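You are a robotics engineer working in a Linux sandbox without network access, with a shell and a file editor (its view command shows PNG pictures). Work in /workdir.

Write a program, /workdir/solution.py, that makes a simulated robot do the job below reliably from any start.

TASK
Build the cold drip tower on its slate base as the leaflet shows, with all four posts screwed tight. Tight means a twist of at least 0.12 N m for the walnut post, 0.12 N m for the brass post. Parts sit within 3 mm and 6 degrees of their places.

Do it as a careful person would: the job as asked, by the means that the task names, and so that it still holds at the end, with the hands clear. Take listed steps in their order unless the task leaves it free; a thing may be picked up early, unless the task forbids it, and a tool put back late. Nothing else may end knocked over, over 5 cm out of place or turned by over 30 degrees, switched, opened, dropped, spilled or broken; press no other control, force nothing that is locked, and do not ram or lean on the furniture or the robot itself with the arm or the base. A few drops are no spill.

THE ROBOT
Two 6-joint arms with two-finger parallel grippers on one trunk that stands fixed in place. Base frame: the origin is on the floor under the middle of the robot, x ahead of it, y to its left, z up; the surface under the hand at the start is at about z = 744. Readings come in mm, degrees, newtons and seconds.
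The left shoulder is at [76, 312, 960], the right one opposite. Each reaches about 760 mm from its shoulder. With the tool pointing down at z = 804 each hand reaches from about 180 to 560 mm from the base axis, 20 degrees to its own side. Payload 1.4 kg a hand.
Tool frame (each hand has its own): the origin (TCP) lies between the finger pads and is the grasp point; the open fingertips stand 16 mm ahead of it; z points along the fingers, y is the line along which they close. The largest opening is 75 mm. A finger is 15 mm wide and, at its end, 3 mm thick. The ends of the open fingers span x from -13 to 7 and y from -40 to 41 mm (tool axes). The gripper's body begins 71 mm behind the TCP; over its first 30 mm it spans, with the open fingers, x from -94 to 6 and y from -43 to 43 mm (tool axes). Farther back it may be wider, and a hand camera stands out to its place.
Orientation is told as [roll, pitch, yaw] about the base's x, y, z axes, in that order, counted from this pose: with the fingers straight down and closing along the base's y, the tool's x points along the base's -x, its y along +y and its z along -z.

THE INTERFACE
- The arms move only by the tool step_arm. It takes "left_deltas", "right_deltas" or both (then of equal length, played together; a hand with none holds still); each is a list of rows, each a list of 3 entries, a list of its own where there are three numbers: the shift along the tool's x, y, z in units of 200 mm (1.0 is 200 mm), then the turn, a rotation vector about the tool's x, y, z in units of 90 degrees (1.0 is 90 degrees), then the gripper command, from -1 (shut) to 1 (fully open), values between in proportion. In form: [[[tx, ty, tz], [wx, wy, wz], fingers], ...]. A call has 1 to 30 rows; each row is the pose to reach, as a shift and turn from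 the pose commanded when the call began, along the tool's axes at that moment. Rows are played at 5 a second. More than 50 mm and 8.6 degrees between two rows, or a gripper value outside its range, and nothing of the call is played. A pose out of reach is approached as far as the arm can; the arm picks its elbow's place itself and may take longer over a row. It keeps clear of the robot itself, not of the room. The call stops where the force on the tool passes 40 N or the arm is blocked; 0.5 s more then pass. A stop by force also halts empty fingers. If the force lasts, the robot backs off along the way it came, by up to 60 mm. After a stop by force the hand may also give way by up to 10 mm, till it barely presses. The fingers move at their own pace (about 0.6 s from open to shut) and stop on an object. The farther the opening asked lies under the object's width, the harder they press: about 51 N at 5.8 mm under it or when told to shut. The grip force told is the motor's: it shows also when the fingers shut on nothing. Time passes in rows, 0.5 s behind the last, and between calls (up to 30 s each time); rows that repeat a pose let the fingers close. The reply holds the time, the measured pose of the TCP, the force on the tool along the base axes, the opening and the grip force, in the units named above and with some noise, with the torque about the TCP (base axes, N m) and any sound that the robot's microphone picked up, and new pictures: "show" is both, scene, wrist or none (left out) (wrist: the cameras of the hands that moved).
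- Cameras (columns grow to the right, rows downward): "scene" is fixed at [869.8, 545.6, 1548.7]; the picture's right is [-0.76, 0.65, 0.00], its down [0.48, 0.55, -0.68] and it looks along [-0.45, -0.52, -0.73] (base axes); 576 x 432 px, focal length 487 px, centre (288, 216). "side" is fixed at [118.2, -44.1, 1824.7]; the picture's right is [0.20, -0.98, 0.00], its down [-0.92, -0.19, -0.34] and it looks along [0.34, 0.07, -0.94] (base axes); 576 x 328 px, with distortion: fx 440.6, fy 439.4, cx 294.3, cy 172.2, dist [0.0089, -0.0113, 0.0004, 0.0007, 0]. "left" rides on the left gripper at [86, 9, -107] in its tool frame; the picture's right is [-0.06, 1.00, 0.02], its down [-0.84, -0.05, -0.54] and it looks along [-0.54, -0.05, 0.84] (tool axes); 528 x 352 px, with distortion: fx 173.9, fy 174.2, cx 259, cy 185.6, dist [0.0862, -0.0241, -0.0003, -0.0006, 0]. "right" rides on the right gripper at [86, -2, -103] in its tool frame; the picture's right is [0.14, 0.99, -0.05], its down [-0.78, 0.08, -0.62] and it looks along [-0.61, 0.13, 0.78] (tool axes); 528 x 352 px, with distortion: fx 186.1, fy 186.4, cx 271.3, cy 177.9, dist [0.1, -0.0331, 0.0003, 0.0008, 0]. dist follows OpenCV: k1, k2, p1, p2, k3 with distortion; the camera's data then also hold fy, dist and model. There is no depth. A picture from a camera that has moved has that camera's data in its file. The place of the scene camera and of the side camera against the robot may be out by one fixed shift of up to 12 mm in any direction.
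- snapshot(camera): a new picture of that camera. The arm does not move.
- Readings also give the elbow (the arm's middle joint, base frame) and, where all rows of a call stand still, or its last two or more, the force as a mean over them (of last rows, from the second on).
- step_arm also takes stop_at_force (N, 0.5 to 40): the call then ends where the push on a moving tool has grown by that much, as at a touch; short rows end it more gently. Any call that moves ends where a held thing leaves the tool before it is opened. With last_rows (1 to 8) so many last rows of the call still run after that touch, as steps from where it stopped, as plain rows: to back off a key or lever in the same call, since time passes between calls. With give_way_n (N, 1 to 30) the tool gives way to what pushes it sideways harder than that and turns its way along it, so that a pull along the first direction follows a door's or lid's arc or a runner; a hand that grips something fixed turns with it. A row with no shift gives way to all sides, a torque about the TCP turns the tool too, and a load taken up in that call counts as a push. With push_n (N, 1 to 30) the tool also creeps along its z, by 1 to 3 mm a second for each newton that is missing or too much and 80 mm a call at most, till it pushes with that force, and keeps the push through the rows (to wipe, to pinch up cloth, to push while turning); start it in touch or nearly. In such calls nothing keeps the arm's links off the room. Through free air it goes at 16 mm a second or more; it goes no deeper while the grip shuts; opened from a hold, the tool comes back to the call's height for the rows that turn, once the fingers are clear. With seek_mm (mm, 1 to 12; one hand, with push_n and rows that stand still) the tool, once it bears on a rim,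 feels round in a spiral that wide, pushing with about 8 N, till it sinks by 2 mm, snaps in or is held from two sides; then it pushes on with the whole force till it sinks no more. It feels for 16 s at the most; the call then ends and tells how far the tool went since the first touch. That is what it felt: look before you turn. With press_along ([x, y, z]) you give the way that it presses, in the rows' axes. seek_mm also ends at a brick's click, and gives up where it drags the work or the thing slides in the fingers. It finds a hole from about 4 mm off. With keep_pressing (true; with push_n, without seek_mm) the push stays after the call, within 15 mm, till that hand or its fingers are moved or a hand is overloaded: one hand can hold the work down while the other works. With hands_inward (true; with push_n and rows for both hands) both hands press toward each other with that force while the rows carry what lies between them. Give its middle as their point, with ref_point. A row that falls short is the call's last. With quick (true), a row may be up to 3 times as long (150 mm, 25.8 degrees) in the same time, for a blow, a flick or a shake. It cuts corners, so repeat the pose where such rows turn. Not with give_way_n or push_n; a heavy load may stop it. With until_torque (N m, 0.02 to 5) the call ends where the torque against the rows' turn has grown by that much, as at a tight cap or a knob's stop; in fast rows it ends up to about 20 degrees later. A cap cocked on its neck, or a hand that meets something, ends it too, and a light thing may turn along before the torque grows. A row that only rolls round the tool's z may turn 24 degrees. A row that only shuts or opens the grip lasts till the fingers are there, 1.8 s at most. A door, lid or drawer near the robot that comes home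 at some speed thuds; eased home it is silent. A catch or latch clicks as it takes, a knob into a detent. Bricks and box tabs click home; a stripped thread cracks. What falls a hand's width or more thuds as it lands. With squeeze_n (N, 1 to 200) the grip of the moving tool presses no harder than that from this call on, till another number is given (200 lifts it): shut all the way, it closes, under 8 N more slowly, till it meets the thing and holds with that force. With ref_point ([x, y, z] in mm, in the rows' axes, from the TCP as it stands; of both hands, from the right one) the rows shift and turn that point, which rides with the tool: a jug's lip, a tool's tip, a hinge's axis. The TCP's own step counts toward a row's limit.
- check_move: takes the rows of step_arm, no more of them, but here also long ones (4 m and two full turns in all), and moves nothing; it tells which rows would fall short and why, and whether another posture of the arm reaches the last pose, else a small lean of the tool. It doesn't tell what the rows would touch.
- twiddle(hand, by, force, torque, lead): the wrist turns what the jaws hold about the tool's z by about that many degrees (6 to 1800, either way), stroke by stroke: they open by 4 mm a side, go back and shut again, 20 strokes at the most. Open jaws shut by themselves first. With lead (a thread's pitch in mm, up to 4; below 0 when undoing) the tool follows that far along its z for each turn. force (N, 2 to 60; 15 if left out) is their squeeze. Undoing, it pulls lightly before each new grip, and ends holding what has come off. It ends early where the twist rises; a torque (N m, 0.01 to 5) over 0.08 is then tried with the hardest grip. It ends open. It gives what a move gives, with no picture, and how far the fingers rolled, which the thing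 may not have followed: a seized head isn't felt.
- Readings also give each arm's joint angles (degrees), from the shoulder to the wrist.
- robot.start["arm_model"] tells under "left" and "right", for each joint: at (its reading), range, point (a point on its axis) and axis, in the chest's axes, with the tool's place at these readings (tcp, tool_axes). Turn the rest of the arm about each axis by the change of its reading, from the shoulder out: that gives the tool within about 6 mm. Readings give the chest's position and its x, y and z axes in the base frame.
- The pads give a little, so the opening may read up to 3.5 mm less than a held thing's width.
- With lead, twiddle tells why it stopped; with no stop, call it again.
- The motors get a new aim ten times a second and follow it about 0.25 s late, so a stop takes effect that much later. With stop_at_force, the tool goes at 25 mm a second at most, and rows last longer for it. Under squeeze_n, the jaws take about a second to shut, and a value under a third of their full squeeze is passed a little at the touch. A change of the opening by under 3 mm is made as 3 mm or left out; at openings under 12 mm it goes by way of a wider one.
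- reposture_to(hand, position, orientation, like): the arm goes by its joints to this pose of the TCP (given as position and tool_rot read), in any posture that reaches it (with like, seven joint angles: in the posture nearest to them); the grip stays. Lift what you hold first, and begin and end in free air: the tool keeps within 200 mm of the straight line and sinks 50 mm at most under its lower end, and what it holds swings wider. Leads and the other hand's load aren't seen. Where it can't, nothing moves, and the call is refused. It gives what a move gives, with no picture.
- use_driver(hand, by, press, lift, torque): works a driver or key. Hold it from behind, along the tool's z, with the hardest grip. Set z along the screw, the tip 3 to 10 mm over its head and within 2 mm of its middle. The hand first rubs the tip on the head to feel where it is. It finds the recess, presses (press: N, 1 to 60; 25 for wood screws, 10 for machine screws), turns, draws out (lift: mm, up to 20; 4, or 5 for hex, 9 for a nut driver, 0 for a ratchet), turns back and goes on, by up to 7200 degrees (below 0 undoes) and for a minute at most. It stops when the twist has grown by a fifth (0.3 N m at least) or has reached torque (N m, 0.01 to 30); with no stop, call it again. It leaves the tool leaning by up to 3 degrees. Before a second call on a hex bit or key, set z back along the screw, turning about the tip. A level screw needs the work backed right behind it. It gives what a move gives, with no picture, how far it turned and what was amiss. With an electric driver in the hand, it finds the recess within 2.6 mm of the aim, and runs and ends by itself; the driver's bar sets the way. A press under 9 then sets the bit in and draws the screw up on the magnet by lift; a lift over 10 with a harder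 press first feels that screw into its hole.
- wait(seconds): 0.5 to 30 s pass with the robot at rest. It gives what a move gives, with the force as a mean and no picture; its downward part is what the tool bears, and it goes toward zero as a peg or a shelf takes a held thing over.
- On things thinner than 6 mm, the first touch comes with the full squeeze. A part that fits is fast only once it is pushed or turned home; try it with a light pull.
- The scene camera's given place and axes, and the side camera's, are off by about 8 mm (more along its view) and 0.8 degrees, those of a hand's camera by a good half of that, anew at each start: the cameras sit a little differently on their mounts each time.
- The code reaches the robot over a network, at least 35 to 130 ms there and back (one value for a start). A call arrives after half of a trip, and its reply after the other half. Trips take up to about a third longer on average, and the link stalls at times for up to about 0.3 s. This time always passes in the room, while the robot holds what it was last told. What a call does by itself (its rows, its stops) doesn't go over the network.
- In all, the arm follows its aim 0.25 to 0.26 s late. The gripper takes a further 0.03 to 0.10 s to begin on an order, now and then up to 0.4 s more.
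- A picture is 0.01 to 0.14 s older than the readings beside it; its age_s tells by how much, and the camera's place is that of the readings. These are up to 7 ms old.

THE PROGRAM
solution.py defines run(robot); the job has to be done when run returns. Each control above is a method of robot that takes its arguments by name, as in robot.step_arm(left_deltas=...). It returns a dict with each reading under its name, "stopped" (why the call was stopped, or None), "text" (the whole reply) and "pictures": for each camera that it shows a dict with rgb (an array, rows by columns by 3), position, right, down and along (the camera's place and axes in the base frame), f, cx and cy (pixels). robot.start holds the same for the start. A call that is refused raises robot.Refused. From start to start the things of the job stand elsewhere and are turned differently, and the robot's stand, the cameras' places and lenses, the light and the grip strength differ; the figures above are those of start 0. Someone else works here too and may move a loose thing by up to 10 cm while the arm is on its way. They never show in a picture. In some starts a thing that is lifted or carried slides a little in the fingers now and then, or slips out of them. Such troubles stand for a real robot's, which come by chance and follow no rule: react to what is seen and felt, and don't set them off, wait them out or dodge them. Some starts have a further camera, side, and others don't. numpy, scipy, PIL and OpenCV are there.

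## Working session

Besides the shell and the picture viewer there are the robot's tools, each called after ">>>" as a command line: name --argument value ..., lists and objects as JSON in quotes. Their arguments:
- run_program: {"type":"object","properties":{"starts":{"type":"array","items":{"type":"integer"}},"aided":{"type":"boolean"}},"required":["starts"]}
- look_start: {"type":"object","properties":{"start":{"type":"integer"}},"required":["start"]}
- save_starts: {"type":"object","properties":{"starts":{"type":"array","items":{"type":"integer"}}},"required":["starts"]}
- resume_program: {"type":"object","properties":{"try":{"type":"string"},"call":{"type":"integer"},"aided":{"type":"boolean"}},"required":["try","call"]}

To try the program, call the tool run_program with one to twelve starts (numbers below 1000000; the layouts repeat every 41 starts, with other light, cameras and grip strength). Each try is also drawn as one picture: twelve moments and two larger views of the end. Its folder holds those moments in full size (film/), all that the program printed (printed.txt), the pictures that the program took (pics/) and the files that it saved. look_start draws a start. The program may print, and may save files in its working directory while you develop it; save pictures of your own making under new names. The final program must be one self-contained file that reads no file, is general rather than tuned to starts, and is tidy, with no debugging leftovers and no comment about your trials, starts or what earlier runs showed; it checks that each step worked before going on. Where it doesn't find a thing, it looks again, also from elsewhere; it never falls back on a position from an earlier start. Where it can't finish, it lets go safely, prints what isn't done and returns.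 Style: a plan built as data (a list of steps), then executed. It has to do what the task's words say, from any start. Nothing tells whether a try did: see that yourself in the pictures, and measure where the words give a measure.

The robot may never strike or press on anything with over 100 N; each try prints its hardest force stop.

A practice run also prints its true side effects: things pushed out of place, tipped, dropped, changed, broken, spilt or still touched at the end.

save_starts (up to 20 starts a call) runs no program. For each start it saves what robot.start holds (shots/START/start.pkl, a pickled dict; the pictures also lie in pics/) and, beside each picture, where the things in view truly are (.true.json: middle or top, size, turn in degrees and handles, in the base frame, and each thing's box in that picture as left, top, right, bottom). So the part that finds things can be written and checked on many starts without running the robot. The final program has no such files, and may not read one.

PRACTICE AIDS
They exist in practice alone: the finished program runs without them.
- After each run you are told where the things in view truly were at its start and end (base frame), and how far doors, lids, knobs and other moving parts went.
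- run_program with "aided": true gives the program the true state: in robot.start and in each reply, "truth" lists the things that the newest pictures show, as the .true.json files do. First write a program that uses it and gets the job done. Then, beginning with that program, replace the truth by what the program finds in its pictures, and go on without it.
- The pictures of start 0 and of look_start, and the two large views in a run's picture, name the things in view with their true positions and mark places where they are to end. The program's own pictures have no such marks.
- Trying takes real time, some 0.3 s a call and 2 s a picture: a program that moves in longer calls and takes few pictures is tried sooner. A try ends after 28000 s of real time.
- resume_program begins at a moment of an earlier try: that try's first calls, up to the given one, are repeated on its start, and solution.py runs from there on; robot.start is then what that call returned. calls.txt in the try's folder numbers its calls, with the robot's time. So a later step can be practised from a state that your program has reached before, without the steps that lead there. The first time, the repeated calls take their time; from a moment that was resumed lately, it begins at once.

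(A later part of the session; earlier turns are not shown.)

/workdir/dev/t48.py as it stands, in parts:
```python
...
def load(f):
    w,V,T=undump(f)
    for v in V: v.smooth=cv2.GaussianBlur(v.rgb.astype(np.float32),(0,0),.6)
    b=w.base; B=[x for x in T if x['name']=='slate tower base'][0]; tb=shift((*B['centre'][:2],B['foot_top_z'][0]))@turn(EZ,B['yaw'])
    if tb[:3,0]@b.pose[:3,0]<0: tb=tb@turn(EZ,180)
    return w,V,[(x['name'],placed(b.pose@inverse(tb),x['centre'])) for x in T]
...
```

```bash
cd /workdir && cat src/f_planning.py
```

```text
# ---------------------------------------------------------------- planning

TRAVEL_GAP = 18.0
BODY_GAP = 6.0
ARM_GAP = 24.0
LIFT = 45.0
BACK = 56.0
APPROACH = 16.0
STROKE_STEP = 8
PICK_SPARE, RELEASE_SPARE = 16.0, 8.0
TILTS = np.r_[-126:-36:12, -36:90:6, 90:140:12]


@dataclass(frozen=True)
class Grip:
    """Where the pads hold a part, its width there, the pads' point along the tool, and the squeeze."""
    height: float
    width: float
    bite: float = 10.0
    squeeze: float = 30.0
    ahead: float = 0.0
    aside: float = 0.0
    cost: float = 0.0

    def opening(self, scale, spare):
        return min(FULL_OPENING, self.width * scale + spare)

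    def holds(self, scale, tilts):
        """The tool's pose in the part's frame, for each tilt."""
        return tool_pose(np.array([self.ahead, self.aside, self.height]) * scale, 0, tilts) @ shift(-EZ * self.bite)


DECK_GRIPS = ([Grip(9.5, 58, squeeze=50, ahead=x, cost=abs(x) / 2) for x in (0, -22, 22)]
              + [Grip(8.5, 10.5, squeeze=50, aside=y, cost=8) for y in (-24, 24)])
GRIPS = {
    COASTER: [Grip(8.5, 57, squeeze=20)],
    WALNUT_POST: [Grip(84, 19.8, 4), Grip(70, 19.8, 11, cost=10)],
    SERVER: [Grip(56, 55, 4, 25)],
    LONG_DECK: DECK_GRIPS,
    BRASS_POST: [Grip(87, 18, 4, 50), Grip(70, 18, 11, 50, cost=10)],
    RING: [Grip(15.5, 47.8, squeeze=20)] + [Grip(15.5, 10, squeeze=20, ahead=-1.5, aside=y, cost=3) for y in (-19, 19)],
    AMBER_GLASS: [Grip(54, 54, 4, 25), Grip(60, 54, 8, 25, cost=3)],
    FILTER: [Grip(38, 13.6, squeeze=50), Grip(35.5, 13.6, 13, 50, cost=10)],
    SPREADER: [Grip(12.5, 55.8, squeeze=20)],
    SHORT_DECK: DECK_GRIPS,
    BLUE_GLASS: [Grip(60, 54, 4, 25)],
    NOZZLE: [Grip(74.5, 14.8), Grip(72, 14.8, 13, cost=10)],
    COVER: [Grip(22, 14)],
    FINIAL: [Grip(16, 18.3), Grip(14, 18.3, 13, cost=10)],
}


@dataclass
class Grasp:
    """One hand's way to take a part: the tool's way out in the part's frame, and the seat that it leads to."""
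    thing: Thing
    hand: str
    grip: Grip
    way: np.ndarray
    seat: Seat
    merit: float


def way_out(tools, pose, seat):
    """The poses by which each tool lifts a part; out of a deep seat it leans back, which saves reach."""
    if not seat:
        return raised(tools[..., None, :, :], np.linspace(0, LIFT, 3))
    way = raised(tools[..., None, :, :], np.linspace(0, seat.entry + APPROACH - seat.drop, 3))
    if seat.clear > seat.entry:
        foot = shift(pose[:3, 3])
        leaning = foot @ turn(tools[..., None, :3, 1], np.array([-8, -16, -28])) @ inverse(foot) @ tools[..., None, :, :]
        rises = np.linspace(seat.entry, seat.clear, 4)[1:] + APPROACH - seat.drop
        way = np.concatenate([way, raised(leaning, rises)], axis=-3)
    return way


class Planner:
    """Finds grasps, viewpoints and ways that keep the arms clear of everything."""

    def __init__(self, world, arms):
        self.world, self.arms = world, arms
        self.random = np.random.default_rng(1)
        self.whim = 0.0

    def tool_balls(self, hand, opening=None, cargo=()):
        """Spheres over the hand and what it carries, given as (shape, pose in the tool) or as held now."""
        world = self.world
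        if opening is None:
            opening = self.arms.postures[hand].opening
            cargo = [(t.shape, t.pose) for t in world.things if t.holder == hand]
        return np.concatenate([hand_balls(opening, world.mounts[hand])]
                              + [moved_balls(pose, shape.balls() * world.scale) for shape, pose in cargo])

    def balls_at(self, hand, joints, tool_balls=None):
        tool_balls = self.tool_balls(hand) if tool_balls is None else tool_balls
        return arm_balls(link_frames(self.world.stands[hand], joints), tool_balls)

    def gaps(self, balls, ignore=(), other_arm=None, berth=ARM_GAP, grazing=False):
        """The least distance to any obstacle for each set of spheres; grazing fingers may touch the table."""
        world = self.world
        centres, radii = balls[..., :3].reshape(-1, 3), balls[..., 3].ravel()
        floor = centres[:, 2] - world.table
        gaps = world.clutter.query(centres, distance_upper_bound=100)[0] - 12
        for thing in world.things:
            if not thing.holder and thing not in ignore:
                pose, shape = world.pose_of(thing), thing.shape
                reach = world.scale * (shape.radius + shape.height * np.sin(lean(pose) * RAD)) + 2 * TRAVEL_GAP
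                near = np.flatnonzero(np.abs(centres[:, 1] - pose[1, 3]) < reach + radii)
                near = near[np.abs(centres[near, 0] - pose[0, 3]) < reach + radii[near]]
                distance = shape.distance(placed(inverse(pose), centres[near]) / world.scale) * world.scale
                nearest = floor if shape is BOARD else gaps
                nearest[near] = np.minimum(nearest[near], distance)
        if other_arm is not None:
            for group in (other_arm[other_arm[:, 3] < 15], other_arm[other_arm[:, 3] >= 15]):
                distance, index = cKDTree(group[:, :3]).query(centres, 3, distance_upper_bound=150)
                gaps = np.minimum(gaps, (distance - np.r_[group[:, 3], 0][index]).min(axis=1) - berth)
        floor = np.where(grazing & (floor > radii * 1.5 - 3), np.inf, floor)
        return (np.minimum(gaps, floor) - radii).reshape(balls.shape[:-1]).min(axis=-1)

    def clearance(self, hand, joints, tool_balls, **options):
        """The same for the arm at true joint angles; the robot's body counts both truly and as the joints read."""
        gaps = self.gaps(self.balls_at(hand, joints, tool_balls), **options)
        for angles in (joints, joints - self.arms.offsets(hand)):
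            balls = arm_balls(link_frames(STANDS[hand], angles), tool_balls[:HAND_BALL_COUNT])[..., 3:, :]
            to_body, near = np.full(balls.shape[:-1], np.inf), balls[..., 0] < 250
            to_body[near] = depth_outside(ROBOT_SOLIDS, balls[near, :3]).min(axis=-1) - balls[near, 3]
            gaps = np.minimum(gaps, to_body.min(axis=-1) - BODY_GAP)
        return gaps

    def route(self, hand, goal):
        """Corners of a free way from where the arm is to these true joint angles, or None."""
        stand, start, tool_balls = self.world.stands[hand], self.arms.joints(hand), self.tool_balls(hand)
        other = self.balls_at(OTHER[hand], self.arms.joints(OTHER[hand]))

        def gaps(joints):
            return self.clearance(hand, joints, tool_balls, other_arm=other)

        ends = np.array([start, goal])
        places, end_gaps = forward(stand, ends)[:, :3, 3], gaps(ends)

        def free(a, b, margin):
            way = np.linspace(a, b, int(np.max(np.abs(b - a) / (1.5, 2, 2, 4, 5, 8))) + 3)
            away = norm(forward(stand, way)[:, None, :3, 3] - places)
            needed = np.minimum(margin, np.min(end_gaps - 2 + np.maximum(away - 40, 0) / 8, axis=1))
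            return all(np.all(gaps(way[k::3]) > needed[k::3]) for k in range(3))

        if free(start, goal, TRAVEL_GAP):
            return [goal]
        poses = forward(stand, start + self.random.random((400, 1)).round(1) * (goal - start))
        detours = self.random.normal(size=(400, 6)) * (50, 50, 50, 12, 12, 12) + (-20, 0, 90, 0, -12, 0)
        vias = backward(stand, twisted(poses, detours * self.random.uniform(0.3, 2.5, (400, 1))))
        vias = vias[self.room(hand, vias) > 3]
        vias = vias[np.argsort(norm(vias - start) + norm(vias - goal))]
        vias = vias[gaps(vias) > TRAVEL_GAP + 5]
        vias = vias[::len(vias) // 60 + 1]
        for margin in (TRAVEL_GAP, TRAVEL_GAP / 2):
            firsts, lasts = [], []
            for via in vias:
                first, last = free(start, via, margin), free(via, goal, margin)
                if first and last:
                    return [via, goal]
                firsts, lasts = firsts + [via] * first, lasts + [via] * last
            for first, last in sorted(product(firsts, lasts), key=lambda pair: norm(pair[0] - pair[1]))[:60]:
                if free(first, last, margin):
                    return [first, last, goal]
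        return None

    def room(self, hand, joints):
        """How far the joints are from their ends, both truly and as they read."""
        return np.minimum(joint_room(joints), joint_room(joints - self.arms.offsets(hand)))

    def stances(self, hand, thing, seat, holds, opening):
        """For each hold, the merit and the tool's way out of the best stance at a seat, or where the thing is."""
        world, shape, balls = self.world, thing.shape, self.tool_balls(hand, opening)
        pose = raised(world.goal(seat), seat.drop) if seat else world.pose_of(thing)
        tools = pose @ turn(EZ, np.arange(0, 360, 10 if shape.round else 180)) @ holds[:, None]
        ways = way_out(tools, pose, seat or thing.seat)
        joints = backward(world.stands[hand], np.concatenate([ways, backed(tools[:, :, None], (BACK / 2, BACK))], axis=2))
        room = self.room(hand, joints).min(axis=-1)
        body = moved_balls(holds, balls[2 * len(FINGER_BALLS):]) / world.scale
        apart = np.all(shape.distance(body[..., :3]) > body[..., 3] + 2, axis=1)
        tilts, rolls = heading(-tools[..., 2, [2, 0]]), np.abs(tools[..., 2, 1])
        fit = (room > 2) & (np.abs(tilts) < 96) & (rolls < 0.5) & apart[:, None] & (pose[1, 3] * SIDE[hand] > -260)
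        merits = np.full(room.shape, -np.inf)
        if fit.any():
            gaps = self.clearance(hand, joints[fit], balls, ignore=[thing], grazing=True).min(axis=-1)
            wrist = np.abs(joints[fit][:, 0, 4:]).sum(axis=-1)
            merits[fit] = np.where(gaps > 0.5, -40 / np.clip(gaps, 0.5, 15) - 40 / room[fit] - wrist / 80, -np.inf)
        merits += self.whim * self.random.normal(size=merits.shape) - ((tilts - 15) / 31) ** 2 - 20 * rolls ** 2
        return merits.max(axis=1), ways[np.arange(len(holds)), merits.argmax(axis=1)]

    def all_stances(self, thing, place, spare):
        """The same for each hand and grip, and each tilt."""
        scale = self.world.scale
        return map(np.array, zip(*[self.stances(hand, thing, place, grip.holds(scale, TILTS), grip.opening(scale, spare))
                                   for hand, grip in product(SIDE, GRIPS[thing.shape])]))

    def way_in(self, thing, seat):
        """The tool's poses that bring a held thing down to a seat, or None."""
        opening = self.arms.postures[thing.holder].opening + RELEASE_SPARE / 2
        merits, ways = self.stances(thing.holder, thing, seat, inverse(thing.pose)[None], opening)
        return ways[0, ::-1] if np.isfinite(merits[0]) else None

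    def resting_places(self, thing, lying=False):
        """Some free seats for a part on the table, the boards and the base, or in its holder."""
        world, shape = self.world, thing.shape
        seats = [Seat([t], np.eye(4), HOLDER.height * world.scale) for t in world.things
                 if t.shape is HOLDER and shape is NOZZLE and not lying]
        attitude = lying_attitude(shape, world.scale) if lying else np.eye(4)
        slabs = [t for t in world.things if t.shape in (BASE, BOARD) and not lying]
        for support, height in [(world.base, 0)] + [(t, 2 * t.shape.box[2] * world.scale) for t in slabs]:
            spots = at_height(self.random.uniform((230, -520), (560, 520), (1500, 2)), support.pose[2, 3] + height)
            poses = shift(spots) @ turn(EZ, self.random.uniform(-90, 90, len(spots))) @ attitude
            balls = moved_balls(poses, shape.balls() * world.scale)
            if height:
                extent = np.abs(placed(inverse(support.pose), balls[..., :3])[..., :2])
                free = (extent < support.shape.box[:2] * world.scale - 6).all(axis=(1, 2))
            else:
                free = (on_map(world.bare, balls) > 12).all(axis=1)
            for peg in world.pegs:
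                free &= (norm(balls[..., :2] - peg).min(axis=1) > 12) & (norm(spots[:, :2] - peg) > shape.radius)
            poses, balls = poses[free], balls[free]
            balls[..., 2] += 12
            poses = poses[self.gaps(balls, [thing]) > 9][:24]
            poses = poses[np.argsort(np.abs(poses[:, 1, 3]) * self.random.random(len(poses)))[:12 if lying else 5]]
            seats += [Seat([support], inverse(support.pose) @ pose) for pose in poses]
        return seats

    def grasp(self, thing, seat, spare_seats):
        """The best way to take a part to its seat, or else to a resting place from where that is easier."""
        pose, kinds = self.world.pose_of(thing), list(product(SIDE, GRIPS[thing.shape]))
        costs = np.array([[grip.cost] for _, grip in kinds])
        picks, ways = self.all_stances(thing, None, PICK_SPARE)
        places, _ = self.all_stances(thing, seat, RELEASE_SPARE)
        merits, target = picks + places - costs, seat
        if merits.max() < picks.max() + places.max() - 20:
            rests = spare_seats + self.resting_places(thing) + (self.resting_places(thing, True) if is_lying(pose) else [])
            for rest in rests:
                there, _ = self.all_stances(thing, rest, PICK_SPARE)
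                detour = picks + there - costs + np.max(there + places - costs) - 8 - rest.entry / 4
                if detour.max() > merits.max():
                    merits, target = detour, rest
        best = np.unravel_index(merits.argmax(), merits.shape)
        return Grasp(thing, *kinds[best[0]], inverse(pose) @ ways[best], target, merits[best])

    def sweep(self, post, opening):
        """The hand and its poses about the post's foot, in clockwise order, of the best stroke for screwing."""
        tilts, best = np.arange(-12, 67, 6), (-np.inf,)
        holds = turn(EZ, np.arange(200, -201, -STROKE_STEP)) @ GRIPS[post.shape][0].holds(self.world.scale, tilts)[:, None]
        tools = backed((shift(self.world.pose_of(post)[:3, 3]) @ holds)[:, :, None], (0, BACK))
        for hand in SIDE:
            joints = backward(self.world.stands[hand], tools)
            gaps = self.clearance(hand, joints, self.tool_balls(hand, opening), ignore=[post])
            fit = (self.room(hand, joints) > (5, 2)).all(axis=-1) & (gaps > 7).all(axis=-1)
            for k, row in enumerate(fit):
                ends = np.flatnonzero(np.diff(np.r_[0, row, 0])).reshape(-1, 2)
                for first, last in ends[ends[:, 1] - ends[:, 0] > 5]:
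                    best = max(best, (np.log(last - first) - abs(tilts[k]) / 40, hand, k, first, last))
        if len(best) == 1:
            raise Failed(f"no hand can turn the {post.shape.name}")
        _, hand, k, first, last = best
        return hand, holds[k, first:last]

    def widest_opening(self, thing):
        """How far the hand that holds a thing may open where it is."""
        hand = thing.holder
        openings = np.minimum(self.arms.postures[hand].opening + np.array([PICK_SPARE, 12, RELEASE_SPARE]), FULL_OPENING)
        gaps = [self.clearance(hand, self.arms.joints(hand), self.tool_balls(hand, opening), ignore=[thing], grazing=True)
                for opening in openings]
        return openings[np.argmax(np.array(gaps) > min(3, gaps[-1] - 1))]

    def viewpoint(self, hand, target, other_arm, eyes, steepness, lowest):
        """True joint angles from which the hand's camera sees the target, and not as the given eyes do."""
        world, view, count = self.world, self.arms.views[hand], 12000
        azimuth, elevation, distance, pan, dip = self.random.uniform(
            (0, -5, 135, -45, -5), (360, 85, 380, 45, 50), (count, 5)).T
        ways = (turn(EZ, azimuth) @ turn(EY, elevation))[:, :3, 0]
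        tools = tool_pose(target - ways * distance[:, None], azimuth + pan, 90 - elevation - dip)
        tools = tools @ shift(-world.mounts[hand][:3, 3])
        joints = backward(world.stands[hand], tools)
        surroundings = target + np.r_[28 * np.eye(3), -28 * np.eye(3), list(product((-60, 60), (-60, 60), (-40, -130)))]
        surroundings[6:, 2] = np.maximum(surroundings[6:, 2], world.table)
        seen = view.sees(placed(view.pose @ inverse(tools @ world.mounts[hand]), surroundings))[1]
        merits = -distance / 50 - np.abs(elevation - steepness) / 20 - norm(joints - self.arms.joints(hand)) / 150
        merits += seen.sum(axis=1) / 3 - norm(joints[:, 3:]) / 70
        merits += 6 * np.min([norm(np.cross(ways, unit(target - eye))) for eye in eyes], axis=0, initial=1)
        fit = (self.room(hand, joints) > 3) & seen[:, :6].all(axis=1) & (tools[:, 2, 3] > world.table + lowest)
        order = np.argsort(-merits)
        order = order[fit[order]][:400]
        if len(order) == 0:
            return None
        sights = target - ways[order, None] * np.linspace(36, distance[order], 40, axis=1)[..., None]
        without_cargo = other_arm[other_arm[:, 3] >= FINGER_BALLS[:, 3].min()]
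        good = self.gaps(at_height(sights, 0), other_arm=without_cargo, berth=5) > 1
        good &= self.clearance(hand, joints[order], self.tool_balls(hand), other_arm=other_arm) > TRAVEL_GAP + 6
        return joints[order[good][0]] if good.any() else None
```

```bash
cd /workdir && sed -n 1,75p runs/021_start113/say.txt | cut -c1-200; ls runs/021_start113/o0[01]*
```

```text
[2 3s]  follow l 11 [-0.6  1.6  3.2  0.3  0.2  0. ] tz 0.03
[4 6s]  follow r 13 [-1.2 -0.8  0.7 -0.4  0.1 -0.1] tz -0.08
[6 8s]  follow l 5 [-0.2 -0.8  1.  -0.3 -0.   0. ] tz 0.11
[9 10s]  follow l 4 [-0.5 -0.7 -3.4  0.1 -0.1 -0.2] tz 0.1
[12 12s]  follow l 6 [-0.1 -1.5 -1.5  0.  -0.   0.1] tz 0.09
[15 15s]  follow l 9 [-1.6 -2.2 -0.3 -0.2  0.3 -0.5] tz -0.04
[18 18s]  follow l 9 [-0.1  0.5 -1.  -0.1 -0.2  0.1] tz -0.08
[21 20s]  follow l 5 [-1.2  0.   1.7  0.  -0.2  0.1] tz 0.07
[24 22s]  follow l 6 [ 0.3 -0.5  1.1 -0.2 -0.5  0.1] tz 0.05
[27 24s]  follow l 6 [-2.2 -1.6 -0.7 -0.2 -0.  -0.3] tz -0.06
[30 27s]  follow l 9 [ 0.3 -0.  -1.5  0.  -0.2  0.4] tz 0.06
[33 31s]  follow l 16 [ 0.6 -1.1  0.3 -0.1 -0.1 -0.2] tz -0.08
[36 35s]  follow l 12 [ 0.7  0.8 -0.   0.2 -0.1  0.4] tz 0.09
[39 36s]  follow l 4 [ 2.1 -0.   4.5  0.1 -1.1  0.6] tz 0.1
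[42 40s]  follow l 13 [ 0.2  0.7  0.6 -0.1 -0.2  0.3] tz -0.03
[45 42s]  follow r 5 [ 1.9  0.2 -0.4  0.1 -0.2 -0.1] tz -0.08
[48 44s]  follow r 4 [ 0.8 -1.7  0.7 -0.2 -0.1  0.1] tz -0.05
[51 46s]  follow r 6 [ 0.3  0.3  0.5 -0.2  0.   0.1] tz -0.07
[54 49s]  follow r 9 [-0.2  1.1 -1.2 -0.1  0.1  0.6] tz 0.1
[57 51s]  follow r 9 [-0.  -1.7  0.5  0.1 -0.1  0.1] tz 0.04
[60 54s]  follow r 5 [ 1.3 -0.1 -0.1 -0.2 -0.2  0.3] tz -0.07
[63 56s]  follow r 6 [-0.8 -0.2  0.6 -0.1 -0.1  0. ] tz -0.05
[66 58s]  follow r 6 [-2.5  1.9  0.3  0.1  0.1  0.1] tz 0.03
[69 61s]  follow r 9 [ 0.7 -0.3  0.3 -0.  -0.2 -0.3] tz -0.04
[72 65s]  follow r 16 [ 0.1 -1.2  1.3 -0.1 -0.1  0.1] tz 0.06
[75 68s]  follow r 12 [ 0.3 -0.2 -2.9 -0.1  0.1 -0.1] tz -0.09
[78 71s]  follow r 5 [ 1.4 -1.4  2.6 -0.2 -0.5 -0.2] tz -0.08
[81 74s]  follow r 13 [-1.5 -2.  -0.2  0.1  0.1 -0.3] tz 0.06
[82 74s] scale 0.972 22
[82 74s] STEP cork coaster
[82 74s]  plan cork_coaster [262. 396. 743.] lean 8 left tilt 6 grip 0 merit -21.5 
[84 107s]  travel l 1 [220. 484. 834.] [-0.9  0.5  1.6 -0.1  0.2  0.1]
[85 107s]  obs l cork_coaster=0.74 | board=0.81 white_filter=0.73 drip_spreader=0.68 seat_ring=0.93 glass_server=0.76 upd [-0.6  0.7 -0.1  4.9  0.6 -2.3] s 0.971
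[85 107s]  plan cork_coaster [261. 396. 743.] lean 3 left tilt 0 grip 0 merit -21.4 
[89 113s]  travel l 1 [260. 401. 817.] [-0.1  0.8  0.6  0.3 -0.2  0.1]
[90 113s]  obs l cork_coaster=0.98 | board=0.82 drip_spreader=0.73 seat_ring=0.89 glass_server=0.72 upd [ 0.8 -0.4 -0.8 -0.8 -0.1  0.3] s 0.972
[92 115s]  follow l 6 [ 0.5  0.8  0.7  0.1 -0.   0.4] tz -0.08
[94 119s]  settle l [ 1.4  0.9  1.5  0.2 -0.2  0.1] miss [-0.    0.16  0.17  0.03  0.   -0.03]
[95 119s]  obs l cork_coaster=0.93 | board=0.87 drip_spreader=0.75 seat_ring=0.94 glass_server=0.81 upd [ 0.2  0.3 -0.3 -0.9  0.2  0.7] s 0.972
[97 121s]  follow l 5 [ 0.2 -1.1  1.6  0.2  0.1 -0. ] tz -0.07
[99 125s]  settle l [ 0.3  1.  -0.2  0.1 -0.1  0.1] miss [-0.    0.16  0.17  0.03  0.   -0.03]
[101 128s]  grip l 0 {'squeeze_n': 20} -> 55.5 16.7
[103 131s]  follow l 10 [ 0.3  0.3 -1.1  0.2 -0.2 -0.6] tz 0.04
[104 131s]  obs l cork_coaster=0.91 | board=0.87 drip_spreader=0.76 seat_ring=0.81 glass_server=0.74 upd [ 0.7  0.  -0.8 -1.2  2.7  0. ] s 0.972
[108 142s]  travel l 2 [482.  29. 787.] [ 2.7 -2.9 -0.  -0.3 -0.3  0.1]
[109 142s]  obs l cork_coaster=0.88 slate_base=0.68 | board=0.89 board=0.81 upd [ 0.8  0.2 -1.4 -0.2  1.1  0. ] s 0.973
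[111 146s]  settle l [-1.2 -1.  -2.9 -0.   0.3  0.2] miss [-0.02  0.26  0.16 -0.01 -0.04 -0.1 ]
[112 146s]  obs l cork_coaster=0.83 slate_base=0.87 | board=0.91 board=0.73 upd [-0.4  0.   0.6  0.3  1.3 -0. ] s 0.972
[114 151s]  settle l [-2.   0.5 -1.5  0.2  0.2 -0.3] miss [-0.04  0.22  0.31 -0.06 -0.02 -0.06]
[115 151s]  obs l cork_coaster=0.84 slate_base=0.96 | board=0.90 board=0.75 upd [ 1.4 -0.1  0.7  0.4 -1.4 -0.1] s 0.972
[115 151s]   MISFIT cork_coaster held [-1.7  0.9  9.5] askew 1.7 entry 3.4
[117 156s]  lower l 1.5 0 [-0.9 -1.   2.8 -0.1 -0.1  0.1] 55.5
[118 156s]  obs l cork_coaster=0.82 slate_base=0.95 | board=0.90 board=0.73 upd [ 3.  -0.1 -2.5  0.2  0.9 -0. ] s 0.972
[118 156s]   MISFIT cork_coaster held [2.  1.9 4.4] askew 1.0 entry 3.4
[120 160s]  settle l [-1.  -1.8 -0.2  0.1 -0.  -0.2] miss [-0.08  0.24  0.27 -0.03 -0.   -0.07]
[121 160s]  obs l cork_coaster=0.82 slate_base=0.93 | board=0.90 board=0.74 upd [-1.6  0.1  1.   0.4 -1.7  0. ] s 0.972
[121 160s]   MISFIT cork_coaster held [-2.4 -3.3 10.2] askew 1.7 entry 3.4
[123 164s]  settle l [-0.9 -1.5  0.9 -0.1 -0.2 -0.2] miss [-0.1   0.16  0.37 -0.1   0.01 -0.06]
[124 164s]  obs l cork_coaster=0.85 slate_base=0.93 | board=0.91 board=0.83 upd [-0.6  0.1  0.7  0.1 -1.6  0. ] s 0.972
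[126 169s]  lower l 1.5 0 [0.5 0.1 4.1 0.1 0.  0.1] 55.5
[127 169s]  obs l cork_coaster=0.92 slate_base=0.94 | board=0.90 board=0.73 upd [ 4.7 -0.1 -2.9  0.6 -9.1 -1.3] s 0.971
[127 169s]   MISFIT cork_coaster held [3.3 2.8 5.8] askew 9.1 entry 3.4
[129 174s]  settle l [-0.1 -0.3 -0.8 -0.1  0.3  0.1] miss [-0.09  0.22  0.29 -0.05 -0.05 -0.06]
[130 174s]  obs l cork_coaster=0.92 slate_base=0.93 | board=0.92 board=0.77 upd [-6.8  0.   1.8 -0.4  2.7 -0. ] s 0.971
[130 174s]   MISFIT cork_coaster held [-3.7 -4.3  8. ] askew 2.6 entry 3.4
[132 179s]  settle l [-0.9  1.1 -2.9  0.1  0.3 -0.1] miss [-0.07  0.24  0.4  -0.12 -0.07 -0.02]
[133 179s]  obs l cork_coaster=0.89 slate_base=0.94 | board=0.90 board=0.81 upd [-0.  -0.   0.1 -0.5  2.3 -0.1] s 0.971
[135 184s]  lower l 1.5 0 [-0.4 -0.6  4.1  0.1 -0.1  0.3] 55.1
[136 184s]  obs l cork_coaster=0.90 slate_base=0.91 | board=0.92 board=0.92 upd [ 3.9  0.  -1.7  0.2  2.  -0. ] s 0.971
[136 184s]   MISFIT cork_coaster held [2.  2.1 4.8] askew 2.0 entry 3.4
[138 188s]  settle l [-0.8 -1.2 -0.1 -0.1 -0.  -0.1] miss [-0.08  0.21  0.47 -0.19 -0.09 -0.03]
[139 188s]  obs l cork_coaster=0.79 slate_base=0.95 | board=0.90 board=0.88 upd [-1.7 -0.   1.2  0.2 -1.8  0. ] s 0.971
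[139 188s]   MISFIT cork_coaster held [-2.  -2.2  9.6] askew 1.9 entry 3.4
[141 192s]  settle l [-0.8  0.6 -2.6  0.2  0.4 -0.1] miss [-0.07  0.31  0.4  -0.11 -0.11 -0.01]
[142 192s]  obs l cork_coaster=0.79 slate_base=0.95 | board=0.91 board=0.85 upd [-0.7  0.1  0.8 -0.  -1.7 -0. ] s 0.971
runs/021_start113/o0085l.jpg
runs/021_start113/o0090l.jpg
runs/021_start113/o0095l.jpg
runs/021_start113/o0104l.jpg
runs/021_start113/o0109l.jpg
runs/021_start113/o0112l.jpg
runs/021_start113/o0115l.jpg
runs/021_start113/o0118l.jpg
runs/021_start113/o0121l.jpg
runs/021_start113/o0124l.jpg
runs/021_start113/o0127l.jpg
runs/021_start113/o0130l.jpg
runs/021_start113/o0133l.jpg
runs/021_start113/o0136l.jpg
runs/021_start113/o0139l.jpg
runs/021_start113/o0142l.jpg
runs/021_start113/o0145l.jpg
runs/021_start113/o0148l.jpg
runs/021_start113/o0151l.jpg
runs/021_start113/o0154l.jpg
runs/021_start113/o0157l.jpg
runs/021_start113/o0160l.jpg
runs/021_start113/o0174l.jpg
runs/021_start113/o0174r.jpg
runs/021_start113/o0178l.jpg
runs/021_start113/o0178r.jpg
runs/021_start113/o0182l.jpg
runs/021_start113/o0182r.jpg
runs/021_start113/o0186l.jpg
runs/021_start113/o0186r.jpg
runs/021_start113/o0192l.jpg
runs/021_start113/o0192r.jpg
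runs/021_start113/o0199l.jpg
```

```bash
cd /workdir && cat dev/mont.py dev/tru.py dev/lg.sh; cd dev && python3 tru.py 021_start113 coaster 0 240
```

```text
import sys,cv2,glob,numpy as np
from view import grid
run=glob.glob(f'/workdir/runs/{sys.argv[1]}*')[0]; sc=float(sys.argv[2]); ims=[]
for a in sys.argv[4:]:
    n,*c=a.split(':'); f=sorted(glob.glob(f'{run}/o{int(n.strip("lr")):04d}{n.lstrip("0123456789")}*'))[0]; im=cv2.imread(f)[:,:,::-1]
    if c: c=[int(x) for x in c[0].split(',')]; im=im[c[1]:c[3],c[0]:c[2]]
    im=cv2.resize(im,None,fx=sc,fy=sc,interpolation=cv2.INTER_AREA); cv2.putText(im,f[-9:-4],(3,14),0,.5,(255,255,0)); ims.append(im)
grid(ims,int(sys.argv[3]),'/workdir/tmp/a.png')
"""tru.py RUN regex : when things moved"""
import pickle,sys,re,glob,numpy as np
d=glob.glob(f'/workdir/runs/{sys.argv[1]}')[0]; L=pickle.load(open(d+'/calls.pkl','rb')); S=pickle.load(open(d+'/start.pkl','rb')); last={}
lo,hi=(int(sys.argv[3]),int(sys.argv[4])) if len(sys.argv)>3 else (0,1e9)
for n,o in enumerate([S]+[x[2] for x in L]):
    for x in o.get('truth') or []:
        if re.search(sys.argv[2],x['name']) and lo<=n<=hi:
            v=np.r_[x['centre'],x['tilt']]; old=last.setdefault(x['name'],[])
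            if all(np.abs(v-u).max()>2 for u in old[-(3 if re.search('ring|finial',x['name']) else 1):]): old.append(v); print(n,x['name'][:12],*v.astype(int),end='; ')
print()
#!/bin/bash
# lg.sh RUN from to [pattern]
awk -F'[][ ]' -v a=$2 -v b=$3 '$2>=a && $2<=b' /workdir/runs/$1*/say.txt | sed -e 's/ miss \[.*//' -e 's/|.*upd/ upd/' -e 's/ s [01]\.[0-9]*$//' -e 's/  */ /g' -e 's/ entry.*//' -e 's/^\[\([0-9]*\) [0-9]*s\]/\1/' | grep -E "${4:-.}" | cut -c1-170
0 cork coaster 263 397 746 0; 103 cork coaster 264 398 790 0; 106 cork coaster 462 244 877 9; 108 cork coaster 485 32 774 8; 111 cork coaster 479 33 768 6; 114 cork coaster 479 35 764 3; 117 cork coaster 481 33 757 2; 120 cork coaster 478 29 764 3; 123 cork coaster 479 32 765 2; 126 cork coaster 480 33 757 3; 129 cork coaster 478 30 761 5; 132 cork coaster 479 33 762 5; 135 cork coaster 481 34 757 1; 138 cork coaster 478 31 763 3; 144 cork coaster 481 34 756 1; 147 cork coaster 480 32 764 3; 150 cork coaster 480 32 758 3; 153 cork coaster 480 28 764 8; 156 cork coaster 477 29 760 2; 159 cork coaster 482 30 759 2; 164 cork coaster 486 26 806 3; 168 cork coaster 340 109 778 86; 176 cork coaster 340 120 772 91; 180 cork coaster 339 119 768 91; 184 cork coaster 337 119 760 91; 188 cork coaster 340 118 760 90; 
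```

```bash
cd /workdir && python3 dev/mont.py 021_start113 0.5 2 115l 118l 127l 130l 136l 145l; bash dev/lg.sh 021_start113 141 235 | head -70; python3 - <<'E'
import pickle
L=pickle.load(open('/workdir/runs/021_start113/calls.pkl','rb'))
for n in (114,117,120,126,135,144):
    o=L[n-1][2]
    print(n,o['left_position'],o['left_tool_rot'],o['left_ft_force'],o['left_joint angles'],[ (x['centre'],x['tilt'],x.get('foot_top_z')) for x in o['truth'] if 'coaster' in x['name'] or 'slate' in x['name']])
E
```

```text
141 settle l [-0.8 0.6 -2.6 0.2 0.4 -0.1]
142 obs l cork_coaster=0.79 slate_base=0.95 upd [-0.7 0.1 0.8 -0. -1.7 -0. ]
144 lower l 1.5 0 [ 0.3 -0.8 4. -0. -0.2 0.3] 55.1
145 obs l cork_coaster=0.92 slate_base=0.90 upd [ 2.1 -0.2 -2. -0.1 2.1 -0. ]
145 MISFIT cork_coaster held [2.1 1.9 4.7] askew 2.2
147 settle l [ 0.5 -0.4 0.8 -0. -0.1 0. ]
148 obs l cork_coaster=0.77 slate_base=0.93 upd [-1.7 0.1 1.2 0. -2. 0. ]
148 MISFIT cork_coaster held [-0.4 -1.4 10.9] askew 1.9
150 lower l 1.5 0 [-0.2 -1.2 5.8 -0. -0.2 -0. ] 55.1
151 obs l cork_coaster=0.97 slate_base=0.93 upd [ 3.4 -0.1 -0.9 -1.4 -15.1 1.5]
151 MISFIT cork_coaster held [2.2 1.5 5.6] askew 15.0
153 settle l [ 0.8 -1.7 1.8 -0.3 -0.2 -0. ]
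154 obs l cork_coaster=0.82 slate_base=0.96 upd [ 4. 0.1 -4.6 -0.7 -6.7 0.6]
154 MISFIT cork_coaster held [ 3. -0.8 19.8] askew 6.7
156 settle l [ 0. -1.1 4.3 0. -0.3 0. ]
157 obs l cork_coaster=0.92 slate_base=0.97 upd [-1.4 1. -1.4 -0.7 -9.9 0.7]
159 lower l 1.5 0 [ 3.1 -3.8 16. 0.8 -1.9 -0.7] 55.1
160 obs l cork_coaster=0.94 slate_base=0.95 upd [-4.4 -2. 0.2 0.4 -5.8 0.5]
160 MISFIT cork_coaster held [ 0.3 -4.2 12.6] askew 3.5
160 FAILED the cork coaster did not go into its place in carry_out>bring>put
162 grip l 0 {} -> 55.1 17.6
164 follow l 8 [ 3. -3.5 3.4 -0.9 -0.8 -0.1] tz 0.04
164 FAILED the cork coaster cannot be put down the way it is held in carry_out>bring>put
166 grip l 0 {} -> 55.1 17.5
168 travel l 2 [341. 116. 786.] [ 0.2 0.5 -1.1 0.5 -0.4 -0.4]
172 travel r 1 [386. 40. 866.] [-0.1 0.4 1.4 -0.2 -0.3 -0.2]
174 obs lr cork_coaster=0.89 slate_base=0.83 upd [-5.3 1. 5.8 -0.1 3.9 0.7]
176 settle l [ 0.7 0.7 -1.3 0.2 -0.1 -0. ]
178 obs lr cork_coaster=0.80 slate_base=0.81 upd [-0.3 0.3 0.8 0.1 0.4 0.2]
180 settle l [ 0.6 -1.2 -0.1 0.1 -0.3 -0.1]
182 obs lr cork_coaster=0.78 slate_base=0.77 upd [ 0. 0.1 0.1 -0. -0.1 -0. ]
182 MISFIT cork_coaster held [ 1.7 -0.4 7.7] askew 0.3
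184 lower l 1.5 0 [-0.1 0. 1.5 -0. 0.3 0.4] 55.1
186 obs lr cork_coaster=0.84 slate_base=0.81 upd [ 0.6 0.2 -0.1 0. 0.4 0. ]
186 MISFIT cork_coaster held [-0.3 0.7 -0.4] askew 0.7
190 follow l 10 [ 0.1 -1.8 -0.4 -0.1 -0.3 -0.3] tz 0.07
192 obs lr cork_coaster=0.87 upd [-0. -1.3 0.5 -0. -0.4 0.8]
192 plan cork_coaster [343. 114. 762.] lean 90 left tilt 54 grip 0 merit -32.6 
196 travel r 1 [ 262. -459. 1001.] [ 1.6 0.9 0.5 -0.2 0. 0. ]
198 travel l 1 [369. 187. 843.] [ 0.2 -0.9 1.1 -0.1 -0.1 -0. ]
199 obs l cork_coaster=0.95 upd [-1.3 0.4 0.1 0. 0.2 0.3]
201 travel l 1 [ 262. 458. 1001.] [ 2.4 -1.6 0.8 0.1 0. -0.3]
205 travel l 1 [338. 119. 911.] [ 0.5 -1.6 0.8 0. -0.3 0.4]
208 travel l 1 [429. 133. 905.] [-0.2 -1.7 0.2 0.3 -0.2 -0.2]
211 travel l 1 [388. 202. 915.] [ 0.2 -1.5 0.9 0.1 0. -0.3]
214 travel l 1 [298. 210. 915.] [ 0.6 -1.7 0.9 -0.3 -0.4 -0.1]
217 travel l 1 [ 259. 458. 1000.] [-1.3 -2.2 0.3 0.4 -0.2 -0.3]
219 travel r 1 [296. 52. 918.] [ 2.3 0.4 4.5 0.4 -0.4 -0.1]
222 travel r 1 [419. 92. 906.] [ 0.3 -2.2 0.5 -0.3 -0.4 -0.3]
225 travel r 1 [305. 121. 908.] [ 0.5 0.1 -2.6 -0.1 -0.1 0.1]
228 travel r 1 [405. 61. 905.] [ 1.3 -0. -2.7 -0.4 0.1 -0.3]
231 travel r 1 [ 260. -460. 1000.] [ 0.1 0. -0.4 -0.2 -0.1 0. ]
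231 SEEK ['walnut cover'] [344.12 118.09 761.5 ] -> [('walnut_cover', array([367., 183., 743.]), 2)]
231 plan cork_coaster [339. 111. 760.] lean 90 right tilt 126 grip 0 merit -38.7 RELAY
235 travel r 1 [331. 81. 817.] [ 1. -0.9 3.2 0.2 -0.2 -0.1]
114 [480.2, 30.1, 781.4] [-0.5, -7.7, -136.0] [2.4, -2.9, 0.6] [35.2, 62.2, 0.0, 54.7, 65.1, 82.5, -101.0] [([481.0, 35.0, 747.0], 0, [732.0, 762.0]), ([479.0, 35.0, 764.0], 3, [758.0, 771.0])]
117 [480.7, 27.9, 773.1] [0.2, -6.2, -135.7] [-4.0, 2.0, 0.1] [35.8, 62.1, 0.0, 56.9, 61.9, 83.9, -99.9] [([481.0, 35.0, 747.0], 0, [732.0, 762.0]), ([481.0, 33.0, 757.0], 2, [751.0, 762.0])]
120 [478.4, 24.8, 780.7] [0.2, -7.1, -135.8] [-0.4, -0.6, -0.4] [35.9, 61.7, 0.0, 55.9, 63.5, 83.0, -100.0] [([481.0, 35.0, 747.0], 0, [732.0, 762.0]), ([478.0, 29.0, 764.0], 3, [758.0, 770.0])]
126 [480.2, 26.7, 773.3] [0.4, -3.8, -135.5] [3.2, -2.2, 0.9] [36.7, 61.5, 0.0, 58.4, 60.3, 86.2, -98.8] [([481.0, 35.0, 747.0], 0, [732.0, 762.0]), ([480.0, 33.0, 757.0], 3, [751.0, 763.0])]
135 [480.9, 28.3, 771.7] [-0.3, 0.2, -135.1] [1.7, -0.9, -0.5] [37.9, 61.9, 0.0, 58.6, 59.8, 90.2, -97.2] [([481.0, 35.0, 747.0], 0, [732.0, 762.0]), ([481.0, 34.0, 757.0], 1, [751.0, 762.0])]
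144 [480.5, 27.2, 771.7] [0.1, 1.8, -135.0] [2.1, -1.0, 0.8] [38.5, 61.5, 0.0, 59.7, 58.6, 91.8, -96.4] [([481.0, 35.0, 747.0], 0, [732.0, 762.0]), ([481.0, 34.0, 756.0], 1, [751.0, 761.0])]
```

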